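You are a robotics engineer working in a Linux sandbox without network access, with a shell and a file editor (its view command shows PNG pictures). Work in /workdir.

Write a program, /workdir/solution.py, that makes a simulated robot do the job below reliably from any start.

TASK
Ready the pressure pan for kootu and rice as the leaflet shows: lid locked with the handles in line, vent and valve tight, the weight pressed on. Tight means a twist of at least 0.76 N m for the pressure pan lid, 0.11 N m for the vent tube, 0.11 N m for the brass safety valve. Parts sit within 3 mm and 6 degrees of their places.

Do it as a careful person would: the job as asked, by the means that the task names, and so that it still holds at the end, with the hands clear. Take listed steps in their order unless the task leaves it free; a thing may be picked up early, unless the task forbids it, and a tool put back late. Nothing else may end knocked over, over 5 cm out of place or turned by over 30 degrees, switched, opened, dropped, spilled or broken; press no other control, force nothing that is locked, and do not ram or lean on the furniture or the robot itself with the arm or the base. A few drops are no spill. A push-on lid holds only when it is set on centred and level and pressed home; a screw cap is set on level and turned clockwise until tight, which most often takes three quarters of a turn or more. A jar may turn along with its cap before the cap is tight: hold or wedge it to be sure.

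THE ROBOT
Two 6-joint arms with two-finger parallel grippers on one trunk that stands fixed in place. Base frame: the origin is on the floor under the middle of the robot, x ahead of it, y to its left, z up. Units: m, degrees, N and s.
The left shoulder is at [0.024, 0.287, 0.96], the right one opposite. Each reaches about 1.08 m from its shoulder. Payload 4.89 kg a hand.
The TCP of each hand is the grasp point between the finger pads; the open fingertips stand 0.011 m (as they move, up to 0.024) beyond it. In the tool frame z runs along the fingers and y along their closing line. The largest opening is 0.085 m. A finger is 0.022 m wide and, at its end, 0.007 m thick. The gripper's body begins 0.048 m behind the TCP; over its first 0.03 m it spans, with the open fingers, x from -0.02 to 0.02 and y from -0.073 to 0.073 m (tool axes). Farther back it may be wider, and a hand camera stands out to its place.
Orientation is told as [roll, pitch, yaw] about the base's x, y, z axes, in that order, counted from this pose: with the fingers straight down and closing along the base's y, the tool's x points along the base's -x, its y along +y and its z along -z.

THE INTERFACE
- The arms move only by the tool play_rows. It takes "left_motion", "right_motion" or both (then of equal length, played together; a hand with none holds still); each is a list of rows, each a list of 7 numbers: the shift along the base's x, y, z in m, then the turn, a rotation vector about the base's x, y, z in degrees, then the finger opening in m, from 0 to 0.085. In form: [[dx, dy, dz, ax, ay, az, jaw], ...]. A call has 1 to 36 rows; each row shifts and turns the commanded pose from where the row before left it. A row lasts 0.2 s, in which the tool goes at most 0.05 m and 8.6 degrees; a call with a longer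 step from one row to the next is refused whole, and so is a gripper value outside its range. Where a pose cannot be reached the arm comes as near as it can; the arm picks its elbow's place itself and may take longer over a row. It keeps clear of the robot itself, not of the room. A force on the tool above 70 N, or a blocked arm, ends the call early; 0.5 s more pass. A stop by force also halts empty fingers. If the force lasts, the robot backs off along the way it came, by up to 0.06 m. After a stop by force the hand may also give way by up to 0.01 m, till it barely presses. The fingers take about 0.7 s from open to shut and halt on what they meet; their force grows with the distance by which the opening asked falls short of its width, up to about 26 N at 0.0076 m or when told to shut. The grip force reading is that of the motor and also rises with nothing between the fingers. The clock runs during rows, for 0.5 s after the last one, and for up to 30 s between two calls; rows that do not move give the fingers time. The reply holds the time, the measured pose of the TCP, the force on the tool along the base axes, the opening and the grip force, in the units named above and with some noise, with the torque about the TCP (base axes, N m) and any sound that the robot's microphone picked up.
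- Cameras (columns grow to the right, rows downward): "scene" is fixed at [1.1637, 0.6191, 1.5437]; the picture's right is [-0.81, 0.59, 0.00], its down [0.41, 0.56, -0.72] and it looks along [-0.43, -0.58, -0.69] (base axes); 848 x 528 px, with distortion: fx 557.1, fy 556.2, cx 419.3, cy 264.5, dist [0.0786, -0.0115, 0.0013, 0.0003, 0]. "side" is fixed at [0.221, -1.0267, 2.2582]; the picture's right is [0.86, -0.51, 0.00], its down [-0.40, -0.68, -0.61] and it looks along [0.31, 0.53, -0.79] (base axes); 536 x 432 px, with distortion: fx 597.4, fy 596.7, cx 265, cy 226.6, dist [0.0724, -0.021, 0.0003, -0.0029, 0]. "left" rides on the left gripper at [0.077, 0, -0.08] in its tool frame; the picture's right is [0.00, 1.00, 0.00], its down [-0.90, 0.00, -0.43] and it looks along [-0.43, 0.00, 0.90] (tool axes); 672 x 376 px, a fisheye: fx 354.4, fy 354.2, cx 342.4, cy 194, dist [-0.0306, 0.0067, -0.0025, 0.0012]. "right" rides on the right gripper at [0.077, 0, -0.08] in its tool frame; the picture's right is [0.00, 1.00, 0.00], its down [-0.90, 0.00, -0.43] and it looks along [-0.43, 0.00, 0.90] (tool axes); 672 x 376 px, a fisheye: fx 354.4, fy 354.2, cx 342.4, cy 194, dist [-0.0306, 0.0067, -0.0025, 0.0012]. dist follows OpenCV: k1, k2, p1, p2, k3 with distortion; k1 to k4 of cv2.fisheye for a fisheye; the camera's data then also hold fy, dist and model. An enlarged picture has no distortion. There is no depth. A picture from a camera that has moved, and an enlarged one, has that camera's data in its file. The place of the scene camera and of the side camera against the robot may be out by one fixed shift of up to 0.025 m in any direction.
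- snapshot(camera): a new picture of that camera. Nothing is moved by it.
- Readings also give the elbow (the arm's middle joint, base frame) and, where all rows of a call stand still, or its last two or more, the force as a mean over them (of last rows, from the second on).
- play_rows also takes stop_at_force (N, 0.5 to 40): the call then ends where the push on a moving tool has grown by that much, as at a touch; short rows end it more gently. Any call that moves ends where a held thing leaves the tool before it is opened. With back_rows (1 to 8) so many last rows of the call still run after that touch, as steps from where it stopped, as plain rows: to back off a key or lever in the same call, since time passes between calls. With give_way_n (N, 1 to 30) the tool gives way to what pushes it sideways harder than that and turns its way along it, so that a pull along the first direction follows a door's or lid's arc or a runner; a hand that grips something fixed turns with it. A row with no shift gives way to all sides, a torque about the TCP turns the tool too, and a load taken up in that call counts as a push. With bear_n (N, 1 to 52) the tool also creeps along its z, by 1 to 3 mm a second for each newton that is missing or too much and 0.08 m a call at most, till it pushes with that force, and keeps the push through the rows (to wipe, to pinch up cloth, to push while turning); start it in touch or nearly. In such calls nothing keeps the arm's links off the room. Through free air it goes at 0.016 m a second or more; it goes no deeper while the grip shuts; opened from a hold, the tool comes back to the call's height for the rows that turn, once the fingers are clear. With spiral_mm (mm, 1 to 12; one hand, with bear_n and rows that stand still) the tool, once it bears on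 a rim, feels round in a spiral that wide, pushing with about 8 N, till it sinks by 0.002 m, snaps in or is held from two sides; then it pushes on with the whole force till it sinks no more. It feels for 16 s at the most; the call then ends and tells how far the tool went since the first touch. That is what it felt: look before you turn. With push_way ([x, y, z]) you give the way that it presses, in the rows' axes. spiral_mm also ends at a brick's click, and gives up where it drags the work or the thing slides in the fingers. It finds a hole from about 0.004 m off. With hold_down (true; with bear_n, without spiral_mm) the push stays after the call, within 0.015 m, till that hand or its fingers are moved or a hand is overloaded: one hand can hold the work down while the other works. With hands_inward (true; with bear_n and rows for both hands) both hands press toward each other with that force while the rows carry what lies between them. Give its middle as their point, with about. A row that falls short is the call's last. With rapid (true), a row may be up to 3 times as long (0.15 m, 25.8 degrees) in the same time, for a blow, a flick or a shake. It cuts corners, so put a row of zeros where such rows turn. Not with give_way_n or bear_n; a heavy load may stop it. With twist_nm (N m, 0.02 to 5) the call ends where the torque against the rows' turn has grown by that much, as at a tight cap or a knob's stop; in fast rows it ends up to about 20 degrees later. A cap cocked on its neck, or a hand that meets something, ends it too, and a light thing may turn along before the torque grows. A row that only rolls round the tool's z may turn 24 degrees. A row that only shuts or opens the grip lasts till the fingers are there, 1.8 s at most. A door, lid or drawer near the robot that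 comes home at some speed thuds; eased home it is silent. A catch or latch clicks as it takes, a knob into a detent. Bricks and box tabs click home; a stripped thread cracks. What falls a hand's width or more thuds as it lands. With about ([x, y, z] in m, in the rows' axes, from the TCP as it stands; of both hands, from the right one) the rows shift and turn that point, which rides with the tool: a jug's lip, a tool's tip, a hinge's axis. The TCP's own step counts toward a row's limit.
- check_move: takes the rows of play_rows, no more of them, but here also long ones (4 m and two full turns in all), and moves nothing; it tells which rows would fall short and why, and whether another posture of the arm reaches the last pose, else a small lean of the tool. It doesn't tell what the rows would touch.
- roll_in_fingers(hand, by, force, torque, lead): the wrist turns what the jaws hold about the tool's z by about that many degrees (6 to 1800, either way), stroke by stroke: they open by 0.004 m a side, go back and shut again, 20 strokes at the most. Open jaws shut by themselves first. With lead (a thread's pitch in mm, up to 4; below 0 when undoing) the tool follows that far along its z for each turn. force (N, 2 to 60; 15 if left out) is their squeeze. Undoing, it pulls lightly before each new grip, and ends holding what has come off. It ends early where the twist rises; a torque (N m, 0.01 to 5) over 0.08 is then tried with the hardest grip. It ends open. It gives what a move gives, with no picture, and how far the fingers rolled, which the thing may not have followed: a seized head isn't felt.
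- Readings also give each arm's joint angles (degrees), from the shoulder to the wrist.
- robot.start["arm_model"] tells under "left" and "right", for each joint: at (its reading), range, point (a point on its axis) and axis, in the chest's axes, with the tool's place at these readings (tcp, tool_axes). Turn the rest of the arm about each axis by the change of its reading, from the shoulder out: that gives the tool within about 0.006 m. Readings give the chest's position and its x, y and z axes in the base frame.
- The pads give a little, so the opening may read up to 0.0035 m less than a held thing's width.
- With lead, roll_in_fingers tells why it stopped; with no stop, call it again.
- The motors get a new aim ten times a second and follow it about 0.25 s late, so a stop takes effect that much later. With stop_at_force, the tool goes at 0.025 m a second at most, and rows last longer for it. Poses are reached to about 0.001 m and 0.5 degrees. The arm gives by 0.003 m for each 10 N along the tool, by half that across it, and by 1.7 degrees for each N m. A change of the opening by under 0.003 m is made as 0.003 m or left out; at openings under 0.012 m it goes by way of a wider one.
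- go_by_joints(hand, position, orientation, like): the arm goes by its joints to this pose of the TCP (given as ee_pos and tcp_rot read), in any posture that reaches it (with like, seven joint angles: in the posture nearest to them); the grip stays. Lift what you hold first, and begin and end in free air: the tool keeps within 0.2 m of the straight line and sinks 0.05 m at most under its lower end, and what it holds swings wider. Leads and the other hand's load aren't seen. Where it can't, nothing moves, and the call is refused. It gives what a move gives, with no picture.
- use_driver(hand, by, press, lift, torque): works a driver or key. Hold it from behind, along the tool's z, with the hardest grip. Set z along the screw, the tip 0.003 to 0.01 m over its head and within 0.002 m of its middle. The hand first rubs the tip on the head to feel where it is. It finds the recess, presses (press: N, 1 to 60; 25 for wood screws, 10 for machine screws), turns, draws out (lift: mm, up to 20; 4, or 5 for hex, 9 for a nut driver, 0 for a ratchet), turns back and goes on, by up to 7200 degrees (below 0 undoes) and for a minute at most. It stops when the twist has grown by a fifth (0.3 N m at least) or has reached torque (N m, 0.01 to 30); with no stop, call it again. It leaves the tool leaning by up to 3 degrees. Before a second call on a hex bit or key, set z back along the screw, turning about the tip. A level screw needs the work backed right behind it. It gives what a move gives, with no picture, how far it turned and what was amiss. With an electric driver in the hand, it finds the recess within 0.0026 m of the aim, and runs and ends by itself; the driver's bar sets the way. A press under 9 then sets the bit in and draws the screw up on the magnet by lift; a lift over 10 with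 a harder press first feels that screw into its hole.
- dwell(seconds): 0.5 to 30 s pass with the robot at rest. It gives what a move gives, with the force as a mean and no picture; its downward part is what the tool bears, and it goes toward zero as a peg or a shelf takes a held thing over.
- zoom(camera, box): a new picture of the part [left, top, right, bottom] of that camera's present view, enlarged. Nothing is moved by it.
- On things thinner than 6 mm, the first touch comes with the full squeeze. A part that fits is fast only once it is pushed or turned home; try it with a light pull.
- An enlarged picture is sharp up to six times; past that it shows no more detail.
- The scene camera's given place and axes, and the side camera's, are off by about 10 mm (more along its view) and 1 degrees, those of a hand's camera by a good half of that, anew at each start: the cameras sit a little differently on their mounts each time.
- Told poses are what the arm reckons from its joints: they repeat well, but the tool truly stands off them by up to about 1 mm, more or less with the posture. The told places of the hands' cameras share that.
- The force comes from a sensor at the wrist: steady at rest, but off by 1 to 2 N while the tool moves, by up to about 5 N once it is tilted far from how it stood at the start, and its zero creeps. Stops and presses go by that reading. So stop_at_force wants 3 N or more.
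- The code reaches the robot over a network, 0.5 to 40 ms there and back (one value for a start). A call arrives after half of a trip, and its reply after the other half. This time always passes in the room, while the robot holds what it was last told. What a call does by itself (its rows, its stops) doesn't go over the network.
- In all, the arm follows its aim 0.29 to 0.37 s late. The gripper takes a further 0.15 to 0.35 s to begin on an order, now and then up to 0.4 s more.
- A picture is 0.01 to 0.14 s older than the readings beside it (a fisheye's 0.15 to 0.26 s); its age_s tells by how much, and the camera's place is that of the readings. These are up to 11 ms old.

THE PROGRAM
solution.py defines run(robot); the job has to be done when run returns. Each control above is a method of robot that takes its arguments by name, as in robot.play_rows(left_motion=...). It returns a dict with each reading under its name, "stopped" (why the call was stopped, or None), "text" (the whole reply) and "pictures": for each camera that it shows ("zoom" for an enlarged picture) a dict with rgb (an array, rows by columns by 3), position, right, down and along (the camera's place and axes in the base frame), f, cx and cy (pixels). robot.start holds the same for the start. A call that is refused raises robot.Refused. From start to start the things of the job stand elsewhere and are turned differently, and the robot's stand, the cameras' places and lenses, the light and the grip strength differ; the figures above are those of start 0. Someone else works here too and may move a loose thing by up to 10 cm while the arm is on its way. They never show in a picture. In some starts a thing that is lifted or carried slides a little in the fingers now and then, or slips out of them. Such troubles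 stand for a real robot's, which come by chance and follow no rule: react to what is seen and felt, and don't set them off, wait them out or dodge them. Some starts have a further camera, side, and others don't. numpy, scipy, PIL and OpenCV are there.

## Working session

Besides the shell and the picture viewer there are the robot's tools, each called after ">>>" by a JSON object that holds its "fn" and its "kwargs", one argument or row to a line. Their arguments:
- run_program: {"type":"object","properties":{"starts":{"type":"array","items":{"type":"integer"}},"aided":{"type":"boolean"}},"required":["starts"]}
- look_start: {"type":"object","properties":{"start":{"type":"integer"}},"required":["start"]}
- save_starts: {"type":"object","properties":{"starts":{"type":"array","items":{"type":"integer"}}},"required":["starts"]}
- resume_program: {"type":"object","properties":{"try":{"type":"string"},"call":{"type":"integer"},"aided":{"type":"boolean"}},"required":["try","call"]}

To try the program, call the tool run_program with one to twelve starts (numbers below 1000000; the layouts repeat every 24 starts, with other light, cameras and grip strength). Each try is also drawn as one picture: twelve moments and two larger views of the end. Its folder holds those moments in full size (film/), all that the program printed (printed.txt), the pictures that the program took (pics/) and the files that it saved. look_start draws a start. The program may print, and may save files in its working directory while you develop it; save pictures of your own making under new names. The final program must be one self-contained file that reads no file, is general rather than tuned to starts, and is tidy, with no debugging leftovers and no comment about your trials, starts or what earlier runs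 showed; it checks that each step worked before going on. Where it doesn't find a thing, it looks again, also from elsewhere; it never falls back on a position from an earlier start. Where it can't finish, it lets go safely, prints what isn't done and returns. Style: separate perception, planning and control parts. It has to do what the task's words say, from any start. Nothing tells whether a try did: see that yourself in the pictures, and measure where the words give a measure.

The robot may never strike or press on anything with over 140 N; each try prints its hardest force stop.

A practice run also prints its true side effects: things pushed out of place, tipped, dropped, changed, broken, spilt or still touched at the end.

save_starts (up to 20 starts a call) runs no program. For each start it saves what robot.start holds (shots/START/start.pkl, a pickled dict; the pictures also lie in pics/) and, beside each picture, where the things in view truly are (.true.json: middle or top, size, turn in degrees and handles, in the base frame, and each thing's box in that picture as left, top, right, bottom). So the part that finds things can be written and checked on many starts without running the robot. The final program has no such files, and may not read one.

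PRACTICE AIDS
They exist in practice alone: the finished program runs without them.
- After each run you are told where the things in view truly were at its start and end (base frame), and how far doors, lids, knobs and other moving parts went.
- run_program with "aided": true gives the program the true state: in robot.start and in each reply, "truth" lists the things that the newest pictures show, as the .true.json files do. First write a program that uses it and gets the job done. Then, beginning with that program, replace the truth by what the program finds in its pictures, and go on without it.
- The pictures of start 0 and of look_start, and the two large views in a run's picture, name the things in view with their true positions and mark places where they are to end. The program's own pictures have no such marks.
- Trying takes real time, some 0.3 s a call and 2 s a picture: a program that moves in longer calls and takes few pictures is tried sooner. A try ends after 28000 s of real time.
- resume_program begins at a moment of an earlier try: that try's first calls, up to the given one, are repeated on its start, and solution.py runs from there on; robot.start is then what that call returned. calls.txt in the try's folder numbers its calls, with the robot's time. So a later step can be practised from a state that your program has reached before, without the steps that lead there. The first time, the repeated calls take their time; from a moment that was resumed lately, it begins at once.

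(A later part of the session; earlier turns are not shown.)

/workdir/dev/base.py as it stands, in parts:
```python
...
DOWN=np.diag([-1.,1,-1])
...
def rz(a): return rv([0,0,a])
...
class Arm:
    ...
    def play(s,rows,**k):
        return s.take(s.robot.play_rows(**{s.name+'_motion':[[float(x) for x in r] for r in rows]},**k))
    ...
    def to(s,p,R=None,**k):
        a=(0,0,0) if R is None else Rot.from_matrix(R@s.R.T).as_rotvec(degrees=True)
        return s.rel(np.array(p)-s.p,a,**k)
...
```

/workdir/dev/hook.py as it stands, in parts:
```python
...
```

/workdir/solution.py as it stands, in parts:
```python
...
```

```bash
        fit = locate(view, PAN, self.known[PAN], 0.006, 2)
        if not fit.good:
            raise Trouble("the pan is no longer where it was seen")
        self.known[PAN] = fit.pose
        return self.seat_in_pan(height)

    def set_down(self, hand, seat, slack=0.003):
        """Lower the held thing onto its seat, and make sure that it got there."""
        tool = seat @ hand.load.inverse()
        hand.go(tool.at_height(hand.pose.p[2]))
        hand.settle(tool.at_height(hand.pose.p[2]))
        if not hand.lower_to(tool.p[2] + 0.008, 5):
            hand.lower_to(tool.p[2] - 0.004, 4, 0.0015)
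        if hand.pose.p[2] > tool.p[2] + slack:
            raise Trouble(f"the {hand.holds.name} caught on its way down")

    def leave(self, hand, seat):
        shape = hand.holds
        hand.open(GRIPS[shape].release)
        self.known[shape] = seat
        self.placed.add(shape)

    def check_in_pan(self, shape, seat):
        """Make sure that a thing sits level and at its depth in the pan; gives its pose there."""
        hand = self.right
        view = self.view_of(hand, PAN, self.known[PAN])
        pan, fit = locate(view, PAN, self.known[PAN], 0.006, 2), locate(view, shape, seat, 0.006, 4, LOOSE)
        self.known[PAN], self.known[shape] = pan.pose, fit.pose
        return pan.pose.inverse() @ fit.pose

    def put_in_pan(self, shape, height):
        hand = self.right
        seat = self.over_pan(shape, height)
        self.set_down(hand, seat)
        self.leave(hand, seat)
        hand.go(hand.pose.at_height(TABLE_Z + 0.16), stride=0.015)
        return self.check_in_pan(shape, seat)

    def put_trivet(self):
        self.stack = np.zeros(3)
        self.stack = self.put_in_pan(TRIVET, 0.005).p * [1, 1, 0]

    def put_rice(self):
        """The hand is too wide to follow the rice pan straight down: its far side is set down first."""
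        hand = self.right
        seat = self.over_pan(RICE, 0.011)
        leaning = seat.turned(turn(-9.5 * seat.R[:, 0]), seat @ vec(0, 0.062, 0))
        hand.go((leaning.raised(PAN.height) @ hand.load.inverse()))
        self.set_down(hand, leaning, 0.005)
        self.leave(hand, seat)
        hand.go(hand.pose @ Pose(-UP * 0.02), hand.pose.at_height(TABLE_Z + 0.16), stride=0.015)
        self.stack = self.check_in_pan(RICE, seat).p * [1, 1, 0]

    def put_cabbage(self):
        self.stack = self.put_in_pan(CABBAGE, 0.051).p * [1, 1, 0]

    def put_cover(self):
        self.put_in_pan(COVER, 0.090)

    # ---- the lid ---------------------------------------------------------------------

    def put_lid(self):
        hand = self.left
        if hand.holds is not LID:
            self.find(hand, PAN)
        self.pick(hand, LID)
        seat = self.known[PAN] @ level_pose(UP * LID_FOOT, 30)
        self.move(hand, seat.raised(0.022) @ hand.load.inverse())
        self.see_load(hand, hand.look())
        self.set_down(hand, seat)
        hand.swivel(seat.p, -10, bear_n=10)
        self.leave(hand, hand.pose @ hand.load)
        hand.go(hand.pose.raised(0.03))

    def see_lid(self, yaw=0.0):
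        hand = self.left
        fit = locate(self.view_of(hand, LID, self.known[LID], yaw), LID, self.known[LID], 0.006, 8, UPRIGHT)
        if not fit.good:
            raise Trouble("the lid is not seen on the pan")
        self.known[LID] = fit.pose
        return fit.pose

    def lock_lid(self):
        hand, grip = self.left, LID_HANDLE_GRIP
        lid = self.see_lid().at_height(TABLE_Z + LID_FOOT)
        tool = level_pose(lid.p, lid.yaw) @ grip.tool
        self.move(hand, tool.raised(grip.hover), grip.opening)
        if hand.lower_to(tool.p[2]):
            raise Trouble("the fingers met something on the way to the lid's handle")
        hand.rest(3)
        free_force, turned = hand.force, 0.0
        hand.shut(LID, lid, grip.width)
        hand.swivel(lid.p, -max(0.0, wrap(lid.yaw - self.known[PAN].yaw) - 2))
        twists = [0.0]
        while np.mean(twists[-2:]) < LID_TWIST:
            if twists[-1] < LID_TWIST:
                turned += 0.6
                if turned > 9 or hand.swivel(lid.p, -0.6):
                    raise Trouble("the lid does not come tight")
            else:
                hand.rest(3)
            twists.append(hand.twist_about(lid.p, free_force))
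        self.known[LID] = hand.pose @ hand.load
        hand.open(grip.release)
        hand.go(hand.pose.raised(grip.hover))
        lid = self.see_lid(WORK_YAW)
        if abs(wrap(lid.yaw - self.known[PAN].yaw)) > 4.5:
            raise Trouble("the handles are not in line")

    # ---- the fittings on the lid -----------------------------------------------------

    def measure(self, shape, guess):
        """The pose of a fitting on the lid, from two views with the empty left hand."""
        hand = self.left
        above = self.view_of(hand, shape, guess, WORK_YAW)
        first = locate(above, shape, guess, 0.005, 30)
        middle = first.pose @ shape.pivot
        self.move_near(hand, viewing_pose(middle, 0.165, WORK_YAW, ahead=33))
        aslant = self.look_at_grip(hand, shape, first.pose)
        fit = refine([above, aslant], shape, first.pose, UPRIGHT, 0.001 / aslant.pixel_size(middle))
        if not fit.good:
            raise Trouble(f"the {shape.name} is not seen on the lid")
        return level_pose(fit.pose.p, WORK_YAW)

    def over_fitting(self, shape, top):
        """Bring a small part right above the top of a stud or tube; gives the tool's height there."""
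        hand = self.left
        self.pick(hand, shape)
        self.move(hand, top.raised(0.018) @ hand.load.inverse())
        self.see_load(hand, self.look_at_grip(hand, shape, hand.pose @ hand.load))
        tool = hand.pose.shifted(top.p - (hand.pose @ hand.load).p)
        hand.go(tool.raised(0.003), stride=0.01)
        hand.settle(tool.raised(0.003))
        return tool.p[2]

    def put_washer(self, washer, stud):
        hand = self.left
        if hand.holds is not washer:
            guess = self.known[LID].at_height(TABLE_Z + LID_FOOT) @ Pose(SEATS[stud])
            self.known[stud] = self.measure(stud, guess)
        seat = self.known[stud]
        z = self.over_fitting(washer, seat.raised(stud.height))
        hand.lower_to(z - 0.008, 3, 0.001)
        if hand.pose.p[2] > z - 0.003:
            raise Trouble(f"the {washer.name} caught on the stud")
        self.leave(hand, seat)
        hand.go(hand.pose.raised(0.03))
        fit = locate(self.view_of(hand, washer, seat, WORK_YAW), washer, seat, 0.004, 0, LOOSE)
        if not fit.good or apart(fit.pose, seat) > 0.002:
            raise Trouble(f"the {washer.name} does not lie around its stud")

    def screw_on(self, nut, stud, lead):
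        hand, seat = self.left, self.known[stud]
        z = self.over_fitting(nut, seat.raised(stud.height))
        hand.lower_to(z - 0.008, 4, 0.001)
        if hand.pose.p[2] > z - 0.0025:
            hand.rest(5, bear_n=6, spiral_mm=2)
        if hand.pose.p[2] > z - 0.0025:
            raise Trouble(f"the {nut.name} does not go onto its stud")
        self.leave(hand, seat.raised(0.002))
        reply = hand.call("roll_in_fingers", hand=hand.side, by=1800, force=30, torque=NUT_TWIST, lead=lead)
        hand.go(hand.pose.raised(nut.height + 0.01))
        if "torque" not in str(reply["stopped"]):
            raise Trouble(f"the {nut.name} does not come tight")

    def put_weight(self):
        hand = self.left
        if hand.holds is not WEIGHT:
            self.known[VENT] = self.measure(VENT, self.known[VENT])
        top = self.known[VENT].raised(VENT.height)
        z = self.over_fitting(WEIGHT, top)
        hand.lower_to(z - 0.03, 4, 0.002)
        if hand.pose.p[2] > z - 0.005:
            hand.rest(5, bear_n=6, spiral_mm=2)
        if hand.pose.p[2] > z - 0.005:
            raise Trouble("the weight does not go onto the vent tube")
        weight = hand.pose @ hand.load
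        self.leave(hand, weight)
        above = hand.pose.at_height(weight.p[2] + WEIGHT.height + fingertip(0) + 0.004)
        hand.go(above)
        hand.open(0.0)
        hand.lower_to(above.p[2] - 0.01, 4, 0.002)
        for push in (10, 20, 30, 40, 50):
            hand.rest(6, bear_n=push)
        hand.go(hand.pose.raised(0.03))

    # ---- when a step fails -----------------------------------------------------------

    def recover(self, hand):
        """Get a hand clear after a mishap, so that the step can be tried afresh."""
        if not hand.holds:
            hand.open(min(0.085, max(hand.width + 0.012, hand.jaw)))
        if hand.holds is not PAN:
            hand.go(within_reach(hand.side, hand.pose.raised(0.04)), stride=0.015)

    def attempt(self, hand, step, tries=4):
        for left in reversed(range(tries)):
            try:
                return step()
            except Trouble as trouble:
                print(f"Trouble: {trouble}.")
                self.recover(hand)
                if not left:
                    raise


def run(robot):
    job = Job(robot)
    steps = job.steps()
    for done, (_, hand, step) in enumerate(steps):
        try:
            job.attempt(hand, step)
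        except (Trouble, robot.Refused) as trouble:
            print(f"Stopped, since {trouble}. Not done: {'; '.join(s[0] for s in steps[done:])}.")
            return
    print("The pressure pan is ready.")
E
python3 - <<'E'
import re
p='/workdir/src/2_shapes.py'; s=open(p).read()
s=s.replace('''                 rest_z=TRAY_Z, pivot_z=None):''','''                 rest_z=TRAY_Z, pivot_z=None, columns=None):''')
s=s.replace('''        self.period, self.rest_z = period, rest_z
''','''        self.period, self.rest_z = period, rest_z
        self.columns = columns or [(0, radius, height)]
''')
s=s.replace('''    marks: the same for points that turn with it; period: the turn after which it looks alike.
''','''    marks: the same for points that turn with it; period: the turn after which it looks alike;
    columns: upright cylinders (x, radius, top) that hold it.
''')
s=s.replace('''period=360, rest_z=TABLE_Z, pivot_z=z)''','''period=360, rest_z=TABLE_Z, pivot_z=z,
                 columns=[(0, 0.097, z)] + [(x, 0.02, 0.108) for x in np.linspace(0.11, 0.215, 6)])''')
s=s.replace('''                 [("black", handle)], period=360)''','''                 [("black", handle)], period=360,
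                 columns=[(0, 0.101, 0.020), (0, 0.078, 0.038), (0, 0.006, 0.05), (-0.05, 0.006, 0.05)]
                 + [(x, 0.022, 0.032) for x in np.linspace(0.1, 0.215, 6)])''')
s=s.replace('''stud_edges(0.0135, 0.005, 0.012))
''','''stud_edges(0.0135, 0.005, 0.012))
SEATS = {VENT_STUD: VENT_SEAT, VALVE_STUD: VALVE_SEAT}
''')
s=s.replace('''("plain", circlet(0.058, 0.007, 12)),
               ("not black", circlet(0.016, 0.012))], pivot_z=0.007)''','''("plain", circlet(0.058, 0.007, 12))], pivot_z=0.007)''')
s=s.replace('''[(colour, food)], pivot_z=0.044)''','''[(colour, food), ("not black", circlet(0.004, 0.025, 5))], pivot_z=0.044)''')
open(p,'w').write(s)
p='/workdir/src/3_perception.py'; s=open(p).read()
s=s.replace('''LOOSE = (0.01, 0.006, 6.0)
''','''LOOSE = (0.01, 0.006, 6.0)
ASKEW = (0.02, 0.012, 1.0)        # seen by a camera whose place on its mount is not yet known
''')
open(p,'w').write(s)
p='/workdir/src/5_control.py'; s=open(p).read()
s=s.replace('''        self.correction = Pose([0, 0, 0])
''','''        self.correction, self.calibrated = Pose([0, 0, 0]), False
''')
open(p,'w').write(s)
E
cat > dev/hook.py <<'E'


# ---------------------------------------------------------------- DEV HOOK
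import pickle, time, sys, base64, traceback
np.set_printoptions(precision=1, suppress=True, linewidth=220)
NAMES = {'pressure pan': PAN, 'lifting trivet': TRIVET, 'rice pan': RICE, 'cabbage pan': CABBAGE, 'flat pan cover': COVER,
         'pressure pan lid': LID, 'red washer': RED_WASHER, 'black washer': BLACK_WASHER, 'vent tube': VENT,
         'brass safety valve': VALVE, 'small whistle weight': WEIGHT}
SHAPES = {k: v for k, v in list(globals().items()) if isinstance(v, Shape)}
KEY = {v: k for k, v in SHAPES.items()}
class D:
    calls = 0; pics = 0; truth = {}; fits = []; depth = 0; states = {}; lines = []; clock = 0; events = []
def log(*a):
    D.lines.append(f'[{D.calls} {D.clock:.0f}s] ' + ' '.join(str(x) for x in a))
def true_pose(shape):
    t = D.truth.get(shape)
    if not t: return None
    z = t['foot_top_z'][0] if t.get('tilt', 0) < 1 else t['centre'][2] - shape.height / 2
    return level_pose(vec(*t['centre'][:2], z) - turn_z(t['yaw']) @ vec({PAN: .0678, LID: .0645}.get(shape, 0), 0, 0), t['yaw'])
class Spy:
    def __init__(s, robot):
        s.robot = robot; s.start = robot.start; s.Refused = robot.Refused; s.note(robot.start)
    def note(s, r):
        D.clock = r.get('clock', D.clock); out = []
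        for t in r.get('truth') or []:
            sh = NAMES.get(t['name'])
            if sh:
                o = D.truth.get(sh); D.truth[sh] = t
                if o and (o['centre'] != t['centre'] or o['yaw'] != t['yaw'] or o.get('tilt') != t.get('tilt')):
                    out.append(f"{KEY[sh]}{true_pose(sh).p * 1000} y{t['yaw']:.0f} t{t.get('tilt')}")
        return ' '.join(out)
    def __getattr__(s, name):
        def f(**k):
            r = getattr(s.robot, name)(**k); D.calls += 1; moved = s.note(r)
            if name in ('zoom', 'snapshot'):
                D.pics += 1
                for key, p in r['pictures'].items(): p['file'] = '%03d_%s' % (D.pics, key)
                if moved: log('   ', moved)
                return r
            h = k.get('hand') or ('left' if 'left_motion' in k else 'right')
            if h + '_ee_pos' not in r: return r
            ex = {a[:40]: str(v)[:150] for a, v in r.items() if not a.startswith(('stopped in', 'left_', 'right_', 'chest', 'text', 'clock', 'truth', 'pictures', 'arm_model', 'left joints', 'right joints')) and v is not None}
            if 'as was asked' in ex.get('stopped', ''): ex['stopped'] = 'touch'
            fr = sys._getframe(); st = []
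            while fr:
                st.append(fr.f_code.co_name); fr = fr.f_back
            st = [x for x in st if x not in ('f', 'call', 'play', 'rest', 'feel')][:2]
            opts = {a: v for a, v in k.items() if 'motion' not in a and a not in ('about', 'hand')}
            log(h[0].upper(), '<'.join(st), opts or '', np.array(r[h + '_ee_pos']) * 1000, np.array(r[h + '_tcp_rot']), 'w%.1f' % (r[h + '_grip_width'] * 1000),
                'F', np.array(r.get(h + '_mean force', r[h + '_force'])), 'T', r[h + '_wrist_torque'], ex or '', '=>' if moved else '', moved)
            return r
        return f
def spy_fit(fn, kind):
    def g(views, shape, guess, *a, **k):
        D.depth += 1; t0 = time.time()
        try: fit = fn(views, shape, guess, *a, **k)
        finally: D.depth -= 1
        if D.depth == 0:
            vs = views if isinstance(views, list) else [views]
            for f in (fit[:2] if isinstance(fit, list) else [fit]):
                t = true_pose(shape)
                g0 = guess if isinstance(guess, Pose) else f.pose
                D.fits.append(dict(kind=kind, shape=KEY[shape], guess=(g0.p, g0.R), args=a, pose=(f.pose.p, f.pose.R), truth=t and (t.p, t.R), e=f.edges, c=f.colours,
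                                   who=sys._getframe(1).f_code.co_name,
                                   views=[dict(pic={q: w for q, w in v.picture.items() if q != 'rgb'}, camera=(v.camera.p, v.camera.R), tool=(v.tool.p, v.tool.R), opening=v.opening,
                                               blocked=np.packbits(v.blocked)) for v in vs]))
                log(f'   #{len(D.fits) - 1} {kind} {KEY[shape]}', vs[-1].picture.get('file'), f.pose.p * 1000, 'y%.1f t%.1f e%.2f c%.2f' % (f.pose.yaw, f.pose.tilt, f.edges, f.colours),
                    'dg', (f.pose.p - g0.p) * 1000, ('err %s %.1f' % ((f.pose.p - t.p) * 1000, wrap(f.pose.yaw - t.yaw, shape.period or 1e-9))) if t else '', '%.1fs' % (time.time() - t0))
        return fit
    return g
for _n in SPIED:
    globals()[_n] = spy_fit(globals()[_n], _n)
_cal = calibrate
def calibrate(*a):
    r = _cal(*a); log('   CAL', r[0].p * 1000, np.round(turn_vector(r[0].R), 2).tolist(), r[1].p * 1000, 'misfit %.2f' % (r[2] * 1000)); return r
def freeze(x):
    if isinstance(x, Shape): return ('S', KEY[x])
    if isinstance(x, Pose): return ('P', x.p, x.R)
    if isinstance(x, dict): return ('D', [(freeze(k), freeze(v)) for k, v in x.items()])
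    if isinstance(x, set): return ('T', [freeze(v) for v in x])
    return ('V', x)
def thaw(x):
    return {'S': lambda: SHAPES[x[1]], 'P': lambda: Pose(x[1], x[2]), 'D': lambda: {thaw(k): thaw(v) for k, v in x[1]},
            'T': lambda: {thaw(v) for v in x[1]}, 'V': lambda: x[1]}[x[0]]()
_attempt, _steps, _run, _print = Job.attempt, Job.steps, run, print
def print(*a):
    log('!!!', *a); D.events.append(f'{D.step}@{D.calls}: ' + ' '.join(map(str, a))[:110])
class Enough(Exception): pass
def attempt(self, *a, **k):
    D.step += 1
    if D.step >= STOP: raise Enough()
    D.states[D.step] = (D.calls, [{k: freeze(v) for k, v in vars(o).items() if k not in ('robot', 'left', 'right', 'lens', 'mount')} for o in (self, self.left, self.right)])
    log('==== STEP', D.step, _steps(self)[D.step][0]); return _attempt(self, *a, **({'tries': TRIES} if TRIES else {}))
def steps(self):
    D.step = -1
    if RESUME:
        for o, st in zip((self, self.left, self.right), pickle.loads(base64.b64decode(RESUME[1]))):
            vars(o).update({k: thaw(v) for k, v in st.items()})
        D.step = RESUME[0] - 1
        return _steps(self)[RESUME[0]:]
    return _steps(self)
Job.attempt, Job.steps = attempt, steps
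def run(robot):
    t0 = time.time()
    if RESUME: D.calls = RESUME[2]
    try: _run(Spy(robot))
    except Enough: pass
    except Exception: log(traceback.format_exc()); D.events.append(traceback.format_exc()[-700:])
    pickle.dump(dict(fits=D.fits, states=D.states), open('dev.pkl', 'wb')); open('log.txt', 'w').write('\n'.join(D.lines) + '\n')
    _print('\n'.join(D.events[-8:]), f'| calls {D.calls} pics {D.pics} {time.time() - t0:.0f}s')
E
cat > build.py <<'E'
#!/usr/bin/env python3
"""build.py [final] [stop=N] [tries=N] [resume=RUN:STEP]"""
import sys,glob,pickle,base64
o=dict(a.split('=') if '=' in a else (a,1) for a in sys.argv[1:])
s=''.join(open(f).read().rstrip('\n')+'\n\n\n' for f in sorted(glob.glob('/workdir/src/*.py'))).rstrip('\n')+'\n'
if 'final' not in o:
    res=None
    if 'resume' in o:
        r,k=o['resume'].split(':'); d=glob.glob(f'/workdir/runs/{int(r):03d}_*')[0]
        c,st=pickle.load(open(d+'/dev.pkl','rb'))['states'][int(k)]; res=(int(k),base64.b64encode(pickle.dumps(st)).decode(),c); print('resume',d.split('/')[-1],'call',c)
    s+=f"\nSPIED=[n for n in ('locate','refine','candidates','held_pose','pair') if n in globals()]; STOP={o.get('stop',99)}; TRIES={o.get('tries',0)}; RESUME={res!r}\n"+open('/workdir/dev/hook.py').read()
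open('/workdir/solution.py','w').write(s); compile(s,'s','exec')
E
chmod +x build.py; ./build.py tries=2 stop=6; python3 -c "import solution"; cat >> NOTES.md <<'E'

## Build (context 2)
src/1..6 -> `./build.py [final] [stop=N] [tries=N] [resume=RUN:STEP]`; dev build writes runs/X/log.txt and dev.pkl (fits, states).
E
```

```text
(no output)
```

>>> {"fn": "run_program", "kwargs": {
  "starts": [4],
  "aided": true
}}

```text
start 4: the program ran to its end; ended at 229 s after 117 calls; force stops 0; side effects: none; picture: runs/011_start4/film.png
truly, at the start (base frame, m): pressure pan middle [0.808, -0.113, 0.796], turned 180.0 degrees; lifting trivet middle [0.726, -0.324, 0.794], turned -91.0 degrees; rice pan middle [0.713, -0.522, 0.766], turned -91.0 degrees; cabbage pan middle [0.899, -0.344, 0.766], turned -91.0 degrees; flat pan cover middle [0.886, -0.524, 0.755], turned -91.0 degrees; red washer middle [0.69, 0.351, 0.754], turned -90.0 degrees; black washer middle [0.69, 0.211, 0.754], turned -90.0 degrees; pressure pan lid middle [0.85, 0.211, 0.769], turned -90.0 degrees; vent tube middle [0.69, 0.281, 0.765], turned -90.0 degrees; brass safety valve middle [0.69, 0.141, 0.752], turned -90.0 degrees; small whistle weight middle [0.689, 0.071, 0.767], turned -90.0 degrees; teal tray middle [0.8, 0.21, 0.748], turned -90.0 degrees
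truly, at the end (base frame, m): pressure pan middle [0.67, -0.087, 0.796], turned 178.0 degrees; lifting trivet middle [0.736, -0.085, 0.795], turned 178.0 degrees; rice pan middle [0.736, -0.082, 0.774], turned -93.0 degrees; cabbage pan middle [0.736, -0.082, 0.813], turned -94.0 degrees; flat pan cover middle [0.736, -0.082, 0.841], turned -93.0 degrees; red washer middle [0.69, 0.351, 0.754], turned -90.0 degrees; black washer middle [0.69, 0.211, 0.754], turned -90.0 degrees; pressure pan lid middle [0.85, 0.211, 0.769], turned -90.0 degrees; vent tube middle [0.69, 0.281, 0.765], turned -90.0 degrees; brass safety valve middle [0.69, 0.141, 0.752], turned -90.0 degrees; small whistle weight middle [0.689, 0.071, 0.767], turned -90.0 degrees; teal tray middle [0.8, 0.21, 0.748], turned -90.0 degrees; leaflet middle [1.11, -0.106, 0.873], turned -92.0 degrees; teal tray middle [0.803, -0.423, 0.746], turned -91.0 degrees
 | calls 117 pics 28 264s
```

```bash
cd /workdir && cat > lg.sh <<'E'
#!/bin/bash
# lg.sh RUN [fromstep] [tostep]  : compact log
d=$(ls -d runs/$(printf %03d $1)_*)
awk -v a=${2:-0} -v b=${3:-${2:-99}} '/==== STEP/{s=$5} s>=a && s<=b' $d/log.txt | sed -E 's/ +/ /g; s/\[ /[/g; s/ \]/]/g; s/\. / /g; s/\.\]/]/g; s/stop_at_force/sf/; s/'"'"'//g' | { [ -z "$TQ" ] && sed -E 's/ T \[[^]]*\]//' || cat; }
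E
chmod +x lg.sh; ./lg.sh 11 | grep -v 'go<move' | cut -c1-220
```

```text
[0 0s] ==== STEP 0 the right hands camera checked
[3 5s] #0 candidates TRIVET 001_right [737.1 -328 738.4] y-90.5 t0.0 e0.95 c0.93 dg [0 0 0] err [11.1 -4 -5.6] 0.5 2.4s
[3 5s] #1 candidates TRIVET 001_right [1016.5 -83.8 743.7] y8.8 t0.0 e0.09 c0.89 dg [0 0 0] err [290.5 240.2 -0.3] -80.2 2.4s
[3 5s] #2 candidates RICE 001_right [724.3 -522.3 740.2] y-0.0 t0.0 e0.76 c0.93 dg [0 0 0] err [11.3 -0.3 -3.8] 0.0 1.1s
[3 5s] #3 candidates RICE 001_right [716.5 -319.6 744.3] y0.0 t0.0 e0.41 c0.89 dg [0 0 0] err [3.5 202.4 0.3] 0.0 1.1s
[3 5s] #4 candidates CABBAGE 001_right [902.8 -345.4 744.3] y-0.0 t0.0 e0.64 c0.74 dg [0 0 0] err [3.8 -1.4 0.3] 0.0 0.9s
[3 5s] #5 candidates CABBAGE 001_right [919.3 -369.8 741.5] y-0.0 t0.0 e0.31 c0.93 dg [0 0 0] err [20.3 -25.8 -2.5] -0.0 0.9s
[3 5s] #6 candidates COVER 001_right [896.8 -525 739.3] y0.0 t0.0 e0.92 c0.91 dg [0 0 0] err [10.8 -1 -4.7] 0.0 0.5s
[3 5s] #7 candidates COVER 001_right [857.6 -60 746.3] y0.0 t0.0 e0.28 c0.76 dg [0 0 0] err [-28.4 464 2.3] -0.0 0.6s
[3 5s] #8 candidates PAN 001_right [882.9 -118 734.1] y179.8 t0.0 e0.67 c0.95 dg [0 0 0] err [7.1 -5 -5.9] -0.2 3.0s
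[3 5s] #9 candidates PAN 001_right [948 -154.4 741.3] y53.3 t0.0 e0.22 c0.92 dg [0 0 0] err [72.2 -41.4 1.3] -126.7 3.0s
[5 18s] #10 locate TRIVET 002_zoom [730.2 -312.3 737.1] y89.6 t0.2 e0.96 c0.89 dg [-6.8 15.7 -6.9] err [4.2 11.7 -6.9] 0.6 0.8s
[7 23s] #11 locate TRIVET 003_zoom [737.8 -328.1 737] y89.6 t0.1 e0.97 c0.89 dg [7.5 -15.8 -0.1] err [11.8 -4.1 -7] 0.6 0.4s
[9 27s] #12 locate TRIVET 004_zoom [731.4 -312.7 737.2] y89.6 t0.1 e0.98 c0.89 dg [1.2 -0.4 0.1] err [5.4 11.3 -6.8] 0.6 0.3s
[11 30s] #13 locate TRIVET 005_zoom [738.6 -320.5 737.3] y89.6 t0.2 e0.98 c0.92 dg [8.4 -8.3 0.2] err [12.6 3.5 -6.7] 0.6 0.4s
[13 35s] #14 locate TRIVET 006_zoom [740.3 -328 743.5] y89.6 t0.2 e0.94 c0.89 dg [10.1 -15.7 6.4] err [14.3 -4 -0.5] 0.6 0.5s
[15 39s] #15 locate TRIVET 007_zoom [734.1 -332.4 737.9] y89.6 t0.2 e0.95 c0.89 dg [3.8 -20.2 0.8] err [8.1 -8.4 -6.1] 0.6 0.5s
[17 42s] #16 locate TRIVET 008_zoom [722.9 -335.7 737] y89.6 t0.2 e0.98 c0.92 dg [-7.4 -23.4 -0.1] err [-3.1 -11.7 -7] 0.6 0.4s
[17 42s] CAL [5.1 -6.2 -12.5] [0.16, -0.26, 0.28] [726 -323.8 745.4] misfit 0.22
[17 42s] ==== STEP 1 the pan drawn within reach
[19 47s] #17 locate PAN 009_zoom [874.3 -113.5 741.5] y179.4 t0.0 e0.80 c0.49 dg [-8.6 4.5 1.5] err [-1.5 -0.5 1.5] -0.6 0.6s
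[23 56s] #18 locate PAN 011_zoom [874.3 -113.2 741.5] y179.3 t0.0 e0.86 c0.86 dg [-0 0.3 0.1] err [-1.5 -0.2 1.5] -0.7 0.7s
[25 64s] R lower_to<hold_pan {sf: 6} [645.8 -110.7 836] [-0.2 -69.8 -0.1] w60.0 F [-1.1 1.8 0.3] 
[26 66s] R shut<hold_pan [645.7 -110.4 836.2] [-0.3 -69.8 -0.3] w31.6 F [-0.5 1.8 0.4] => PAN[875.8 -113.2 740] y179 t0
[27 69s] R go<slide_pan [505.6 -81.3 836.1] [-0.3 -69.7 -0.4] w31.6 F [-0.3 1.2 0.2] => PAN[736.8 -85.2 740] y179 t0
[28 71s] R open<let_go_of_pan [505 -80.3 836.1] [-0.3 -69.7 -0.4] w60.4 F [-1.2 1.9 -1] 
[29 73s] R go<let_go_of_pan [505.2 -80.5 926.4] [-0.3 -69.7 -0.3] w60.4 F [-1.6 2.8 -0.6] 
[31 77s] #19 locate PAN 012_zoom [735.1 -85.5 741.7] y178.2 t0.0 e0.80 c0.86 dg [1.2 -1 1.7] err [-1.7 -0.3 1.7] -0.8 0.5s
[31 77s] ==== STEP 2 the trivet in the pan
[33 82s] #20 locate TRIVET 013_zoom [726.2 -324 745.5] y89.2 t0.0 e0.97 c0.89 dg [0.2 -0.2 0.1] err [0.2 -0 1.5] 0.2 0.6s
[35 84s] #21 refine TRIVET 014_right [726.3 -324.1 745.3] y89.2 t0.1 e0.90 c0.89 dg [0 -0 -0.1] err [0.3 -0.1 1.3] 0.2 0.2s
[36 86s] R lower_to<pick {sf: 4.0} [725.2 -388.5 855.2] [-0.2 0.1 89.3] w39.6 F [0.2 -0.8 0.2] 
[37 88s] R shut<pick [725.2 -388.5 855.2] [-0.2 0.1 89.3] w22.0 F [0.3 -0.8 0.5] 
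[38 90s] R go<pick [725.4 -388.5 879.7] [-0.2 0.2 89.3] w22.0 F [-0 0.1 -0.7] => TRIVET[726 -324 768] y-91 t0
[40 95s] #22 locate TRIVET 015_right [733.3 -85.2 868.7] y-1.4 t0.6 e0.66 c0.88 dg [-1.7 -0.4 0.6] err [-1.7 -0.2 2.7] -0.4 0.2s
[40 95s] #23 locate PAN 015_right [734.4 -85.9 741.4] y178.4 t0.0 e0.98 c0.90 dg [-0.7 -0.3 -0.3] err [-2.4 -0.7 1.4] -0.6 0.1s
[41 96s] R go<set_down [671.2 -84.5 978.1] [0.3 -0.5 -1.7] w22.0 F [0 -0.3 0.1] => TRIVET[736 -86 867] y178 t1
[42 97s] R settle<set_down [671.1 -84.5 978] [0.3 -0.5 -1.7] w22.0 F [-0.5 -0.5 0.5] 
[43 98s] R settle<set_down [670 -85.3 977.7] [0.3 -0.5 -1.7] w22.0 F [-0.1 0 -0.4] => TRIVET[735 -87 867] y178 t1
[44 100s] R settle<set_down [670.6 -83.7 978.4] [0.3 -0.5 -1.7] w22.0 F [-0.2 -0.3 -0.5] => TRIVET[736 -85 867] y178 t1
[45 105s] R lower_to<set_down {sf: 5} [670.4 -84 863.3] [0.3 -0.5 -1.7] w22.0 F [0.1 -0.1 -0.6] => TRIVET[735 -85 752] y178 t1
[46 107s] R lower_to<set_down {sf: 4} [670.2 -83.7 856.6] [0.2 -0.6 -1.7] w22.0 F [0 -0.3 1.9] {stopped: touch} => TRIVET[735 -85 746] y178 t1
[47 108s] R open<leave [670.2 -83.7 856.6] [0.2 -0.6 -1.7] w31.2 F [-0.2 -0.3 1.5] => TRIVET[735 -85 745] y179 t0
[48 110s] R go<put_in_pan [670.1 -83.9 899.7] [0.2 -0.6 -1.7] w31.2 F [0.3 0 -0.5] 
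[50 113s] #24 locate PAN 016_zoom [735.1 -85.7 741.8] y178.2 t0.0 e0.80 c0.49 dg [0.7 0.1 0.4] err [-1.7 -0.6 1.8] -0.8 0.5s
[50 113s] #25 locate TRIVET 016_zoom [735.1 -85.8 746.9] y-1.2 t0.4 e0.79 c0.93 dg [0.7 0.1 0.4] err [0.1 -0.8 1.9] -0.2 0.3s
[50 113s] ==== STEP 3 the rice pan on the trivet
[52 118s] #26 locate RICE 017_zoom [713.5 -521.9 744.6] y-0.0 t0.0 e0.90 c0.93 dg [-10.7 0.4 0.6] err [0.5 0.1 0.6] -0.0 0.3s
[54 120s] #27 refine RICE 018_right [713.5 -522 744.6] y-0.0 t0.2 e0.75 c0.93 dg [-0.1 -0.1 0] err [0.5 0 0.6] 0.0 0.1s
[55 121s] R settle<pick [714.4 -587.5 830.3] [0.1 0.1 -0.1] w21.6 F [-0.2 -0.8 1.2] 
[56 122s] R settle<pick [713.1 -587.1 830.5] [0.1 0.1 -0.1] w21.6 F [0.3 -0.1 1] 
[57 124s] R settle<pick [713.1 -587.1 830.5] [0.1 0.1 -0.1] w21.6 F [0.3 0.1 1.1] 
[58 125s] R lower_to<pick {sf: 4.0} [713.3 -587.4 800.4] [0.1 0.1 -0.1] w21.6 F [0.9 -0.2 0.2] 
[59 127s] R shut<pick [713.3 -587.3 800.3] [0.1 0.1 0] w4.0 F [0.8 0.4 0.6] => RICE[713 -523 744] y-91 t0
[60 129s] R go<pick [714 -586.9 825.3] [-0.2 0.1 -0.1] w4.0 F [0.7 -0.2 -3] => RICE[714 -523 767] y-91 t2
[62 134s] #28 locate RICE 019_right [732.9 -88.8 867.1] y-1.2 t1.6 e0.74 c0.93 dg [-0.8 -4.3 -1.5] err [-0.1 -1.8 2.1] 0.0 0.2s
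[62 134s] #29 locate PAN 019_right [735.1 -86 741.3] y178.5 t0.0 e0.85 c0.47 dg [-0.1 -0.2 -0.5] err [-1.7 -0.8 1.3] -0.5 0.2s
[63 136s] R go<put_rice [733.8 -138.4 938.8] [-7.2 0 -1.7] w4.0 F [0.6 -0.2 -3.7] => RICE[736 -80 872] y-93 t9
[64 138s] R go<set_down [733.8 -138.5 938.7] [-7.5 0 -1.7] w4.0 F [0.8 0.1 -3.6] => RICE[736 -81 872] y-93 t10
[65 139s] R settle<set_down [734.3 -137.4 938.6] [-7.5 0 -1.7] w4.0 F [-0.1 0.3 -4.2] => RICE[736 -79 872] y-93 t10
[66 140s] R settle<set_down [734.3 -137.4 938.7] [-7.5 0 -1.7] w4.0 F [0 0.4 -4.2] 
[67 141s] R settle<set_down [733.8 -138.8 938.5] [-7.5 0 -1.7] w4.0 F [0 -0.5 -3.7] => RICE[736 -81 872] y-93 t10
[68 146s] R lower_to<set_down {sf: 5} [733.7 -139.1 835.9] [-7.5 0 -1.7] w4.0 F [0.1 0.3 -3.6] => RICE[736 -81 769] y-93 t10
[69 148s] R lower_to<set_down {sf: 4} [733.7 -138.5 825.5] [-7.6 0 -1.7] w4.0 F [0.8 2 -2] {stopped: touch} => RICE[735 -80 760] y-93 t8
[70 150s] R open<leave [733.8 -138.3 826] [-7.7 0 -1.7] w12.8 F [-0.1 1.4 0.5] => PAN[737.8 -89.4 740] y178 t0 TRIVET[736 -85 745] y178 t0 RICE[736 -82 752] y-93 t0
[71 153s] R go<put_rice [733.6 -138.8 900] [-7.6 0 -1.7] w12.8 F [0.5 -0 0.2] 
[73 155s] #30 locate PAN 020_zoom [735.8 -89.4 741.7] y177.3 t0.1 e0.86 c0.49 dg [0.7 -3.4 0.4] err [-2 -0 1.7] -0.7 0.5s
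[73 155s] #31 locate RICE 020_zoom [736.3 -82 752.1] y-1.5 t0.3 e0.73 c0.77 dg [1.3 4 -0.2] err [0.3 -0 0.1] -0.0 0.1s
[73 155s] ==== STEP 4 the cabbage pan on the rice pan
[75 159s] #32 locate CABBAGE 021_zoom [898.9 -343.7 744.5] y0.0 t0.0 e0.84 c0.80 dg [-3.9 1.6 0.5] err [-0.1 0.3 0.5] 0.0 0.4s
[77 162s] #33 refine CABBAGE 022_right [899 -343.9 744.4] y0.0 t0.2 e0.78 c0.81 dg [0.1 -0.1 -0.1] err [-0 0.1 0.4] -0.0 0.1s
[78 163s] R settle<pick [898.9 -408 830.2] [-0.2 0.2 0.2] w22.4 F [0.2 -0.5 0.8] 
[79 164s] R settle<pick [899.1 -409.2 830] [-0.2 0.2 0.2] w22.4 F [-0.1 0.1 0.5] 
[80 165s] R settle<pick [899.1 -409.2 830.1] [-0.2 0.2 0.2] w22.4 F [-0.1 -0.2 0.4] 
[81 167s] R lower_to<pick {sf: 4.0} [899.1 -409.1 801.1] [-0.2 0.2 0.2] w22.4 F [1.6 0.1 -0.3] 
[82 169s] R shut<pick [899.1 -409 800.9] [-0.2 0.2 0.2] w4.0 F [0.8 0.2 0.3] => CABBAGE[899 -345 744] y-91 t0
[83 171s] R go<pick [900 -409.2 826.2] [-0.2 -0.1 0.2] w4.0 F [0.2 -0.5 -3.4] => CABBAGE[900 -346 767] y-91 t2
[85 176s] #34 locate CABBAGE 023_right [734.6 -84.9 864.5] y-2.6 t1.0 e0.74 c0.79 dg [-0.6 -2.3 -2.5] err [-0.4 0.1 0.5] 0.0 0.2s
[85 176s] #35 locate PAN 023_right [735.6 -89.8 741.3] y177.5 t0.1 e0.85 c0.47 dg [-0.2 -0.4 -0.3] err [-2.1 -0.4 1.3] -0.5 0.2s
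[86 177s] R go<set_down [733.9 -145.5 923.5] [0.5 -0.2 -2.4] w4.0 F [0.6 -0.3 -2.8] => CABBAGE[737 -82 865] y-94 t2
[87 178s] R settle<set_down [733.9 -145.5 923.4] [0.5 -0.2 -2.4] w4.0 F [0.5 -0.4 -2.7] 
[88 179s] R settle<set_down [733.1 -146.2 923.5] [0.5 -0.2 -2.4] w4.0 F [0.3 -0.5 -2.7] => CABBAGE[736 -82 865] y-94 t2
[89 180s] R settle<set_down [733 -146.2 923.5] [0.5 -0.2 -2.4] w4.0 F [0.5 -0.5 -2.8] 
[90 184s] R lower_to<set_down {sf: 5} [733.4 -146.8 858] [0.5 -0.2 -2.4] w4.0 F [0.4 0 -3] => CABBAGE[737 -83 799] y-94 t2
[91 186s] R lower_to<set_down {sf: 4} [733.3 -146.3 847.9] [0.7 -0.1 -2.4] w4.0 F [0.7 0.1 -1.4] {stopped: touch} => CABBAGE[736 -82 791] y-94 t0
[92 188s] R open<leave [733.3 -146.3 848] [0.7 -0.1 -2.4] w12.8 F [0.5 -0.4 -0.1] 
[93 190s] R go<put_in_pan [733.2 -146 900.2] [0.7 -0.1 -2.4] w12.8 F [0.4 -0.3 -0.2] 
[95 192s] #36 locate PAN 024_zoom [735.7 -89.5 741.5] y177.3 t0.1 e0.79 c0.49 dg [0.1 0.3 0.2] err [-2 -0.1 1.5] -0.7 0.5s
[95 192s] #37 locate CABBAGE 024_zoom [736.3 -82.6 791.6] y-2.5 t0.4 e0.90 c0.80 dg [0.2 -0.2 -0.7] err [0.3 -0.6 0.6] 0.0 0.1s
[95 192s] ==== STEP 5 the cover on the cabbage pan
[97 198s] #38 locate COVER 025_zoom [886.8 -523.9 743.6] y0.0 t0.0 e0.86 c0.92 dg [-10 1 -0.4] err [0.8 0.1 -0.4] 0.0 0.4s
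[99 200s] #39 refine COVER 026_right [886.8 -523.9 743.7] y0.0 t0.1 e0.84 c0.92 dg [0 0 0.2] err [0.8 0.1 -0.3] -0.0 0.1s
[100 201s] R settle<pick [887 -523.6 809.4] [-0.2 0 -0.2] w35.6 F [0.6 0.2 0.5] 
[101 202s] R settle<pick [885.8 -523.8 809.7] [-0.2 -0.1 -0.2] w35.6 F [0.6 0 0.9] 
[102 203s] R settle<pick [887.1 -524 808.6] [-0.2 0 -0.2] w35.6 F [0.5 -0.1 0] 
[103 205s] R lower_to<pick {sf: 4.0} [887 -524.2 779.2] [-0.2 0 -0.2] w35.6 F [0.3 -0.7 1.1] 
[104 207s] R shut<pick [887 -524.2 779.3] [-0.2 -0.1 -0.2] w18.0 F [0.5 -1 1] => COVER[886 -524 744] y-91 t0
[105 209s] R go<pick [887.1 -524.1 804.6] [-0.2 0 -0.2] w18.0 F [0.1 -0.6 -1.2] => COVER[886 -524 769] y-91 t0
[107 214s] #40 locate COVER 027_right [735.8 -82.6 867.1] y-2.6 t2.5 e0.70 c0.90 dg [-0.4 -0.5 -0.5] err [-0.2 0.4 0.1] -0.0 0.2s
[107 214s] #41 locate PAN 027_right [736 -89.6 741.1] y177.3 t0.0 e0.94 c0.48 dg [0.2 -0.1 -0.5] err [-1.8 -0.2 1.1] -0.7 0.2s
[108 216s] R go<set_down [736.2 -82.7 903.5] [0.2 -2.5 -2.8] w18.0 F [0.5 0.1 -0.3] => COVER[736 -83 868.5] y-93 t2
[109 217s] R settle<set_down [735.3 -83.2 903.2] [0.2 -2.5 -2.8] w18.0 F [0.4 0 -0.4] => COVER[736 -83 867.5] y-93 t2
[110 218s] R settle<set_down [735.3 -83.2 903.1] [0.2 -2.5 -2.8] w18.0 F [0.5 0 -0.3] 
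[111 219s] R settle<set_down [735.9 -81.9 903.6] [0.2 -2.5 -2.8] w18.0 F [0.7 -1 -0.6] => COVER[736 -82 868.5] y-93 t2
[112 221s] R lower_to<set_down {sf: 5} [736.1 -82.1 874.4] [0.2 -2.5 -2.8] w18.0 F [0.2 -0.6 -0.2] => COVER[736 -82 839.5] y-93 t2
[113 223s] R lower_to<set_down {sf: 4} [736 -82 865.1] [0.1 -2.4 -2.8] w18.0 F [1.5 -0.6 2.7] => COVER[736 -82 830] y-93 t0
[114 225s] R open<leave [735.8 -82.2 864.3] [0.1 -2.4 -2.8] w30.0 F [1.2 -0.3 1] 
[115 227s] R go<put_in_pan [736.1 -82.1 899.3] [0.1 -2.4 -2.8] w30.0 F [0.5 -0.4 0.1] 
[117 229s] #42 locate PAN 028_zoom [735.8 -89.3 741.6] y177.3 t0.0 e0.76 c0.49 dg [-0.1 0.3 0.6] err [-1.9 0 1.6] -0.7 0.4s
[117 229s] #43 locate COVER 028_zoom [737.2 -82.2 829.6] y-2.7 t0.6 e0.86 c0.92 dg [0.7 0.6 -1.4] err [1.2 -0.2 -0.4] 0.0 0.1s
```

View /workdir/runs/011_start4/film.png

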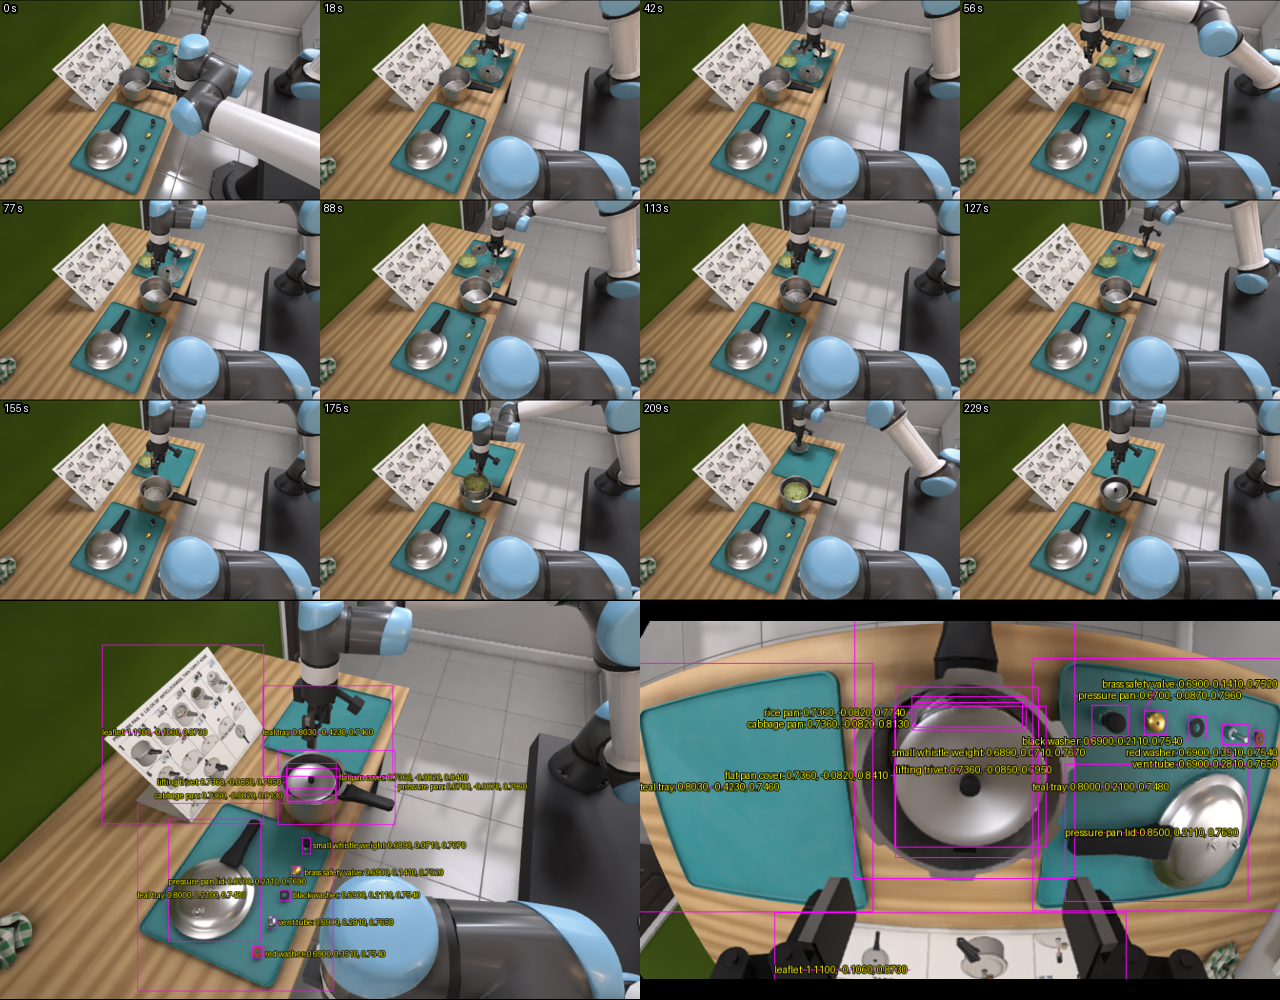

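```bash
cd /workdir && cat > dev/x7.py <<'E'
def run(robot):
    np.set_printoptions(precision=1,suppress=True,linewidth=200)
    L=Arm(robot,'left'); R=Arm(robot,'right')
    R.to([0.45,-0.45,1.1],DOWN)
    L.to([0.78,-0.07,0.95],rz(55)@DOWN,rest=2)
    p0=L.p.copy(); C=np.zeros(3)
    def mv(*rows):
        nonlocal C
        rows=np.array(rows,float); C=C+rows.sum(0)
        L.play([[*(r/1000),0,0,0,L.jaw] for r in rows]+[[0]*6+[L.jaw]])
        print(rows.tolist()[:3],len(rows),'cmd',C,'miss',(L.p-p0)*1000-C,L.r['left_tcp_rot'])
    for i in range(6): mv([0.3,0,0])
    for i in range(4): mv([0,0.3,0])
    for i in range(4): mv([0,0,-3])
    for i in range(3): mv([0,0,3],[0.3,0,-3])
    for i in range(3): mv([0,0,3],[0,-0.3,-3])
    for i in range(3): mv(*[[0,0,1]]*4)
    for i in range(3): mv(*[[0,0,-1]]*4)
    mv([-30,0,0]); mv([0,0,-3]); mv([30,0,0]); mv([0,0,-3]); mv([0,30,0]); mv([0,0,3]); mv([0,-30,0]); mv([0,0,-3]); mv([0,0,30]); mv([0,0,-3]); mv([0,0,0])
    for i in range(3): mv([1,0,0])
    for i in range(3): mv([-1,0,0])
    for i in range(3): mv([0,2,0])
E
cat dev/base.py dev/x7.py > solution.py
```

```text
(no output)
```

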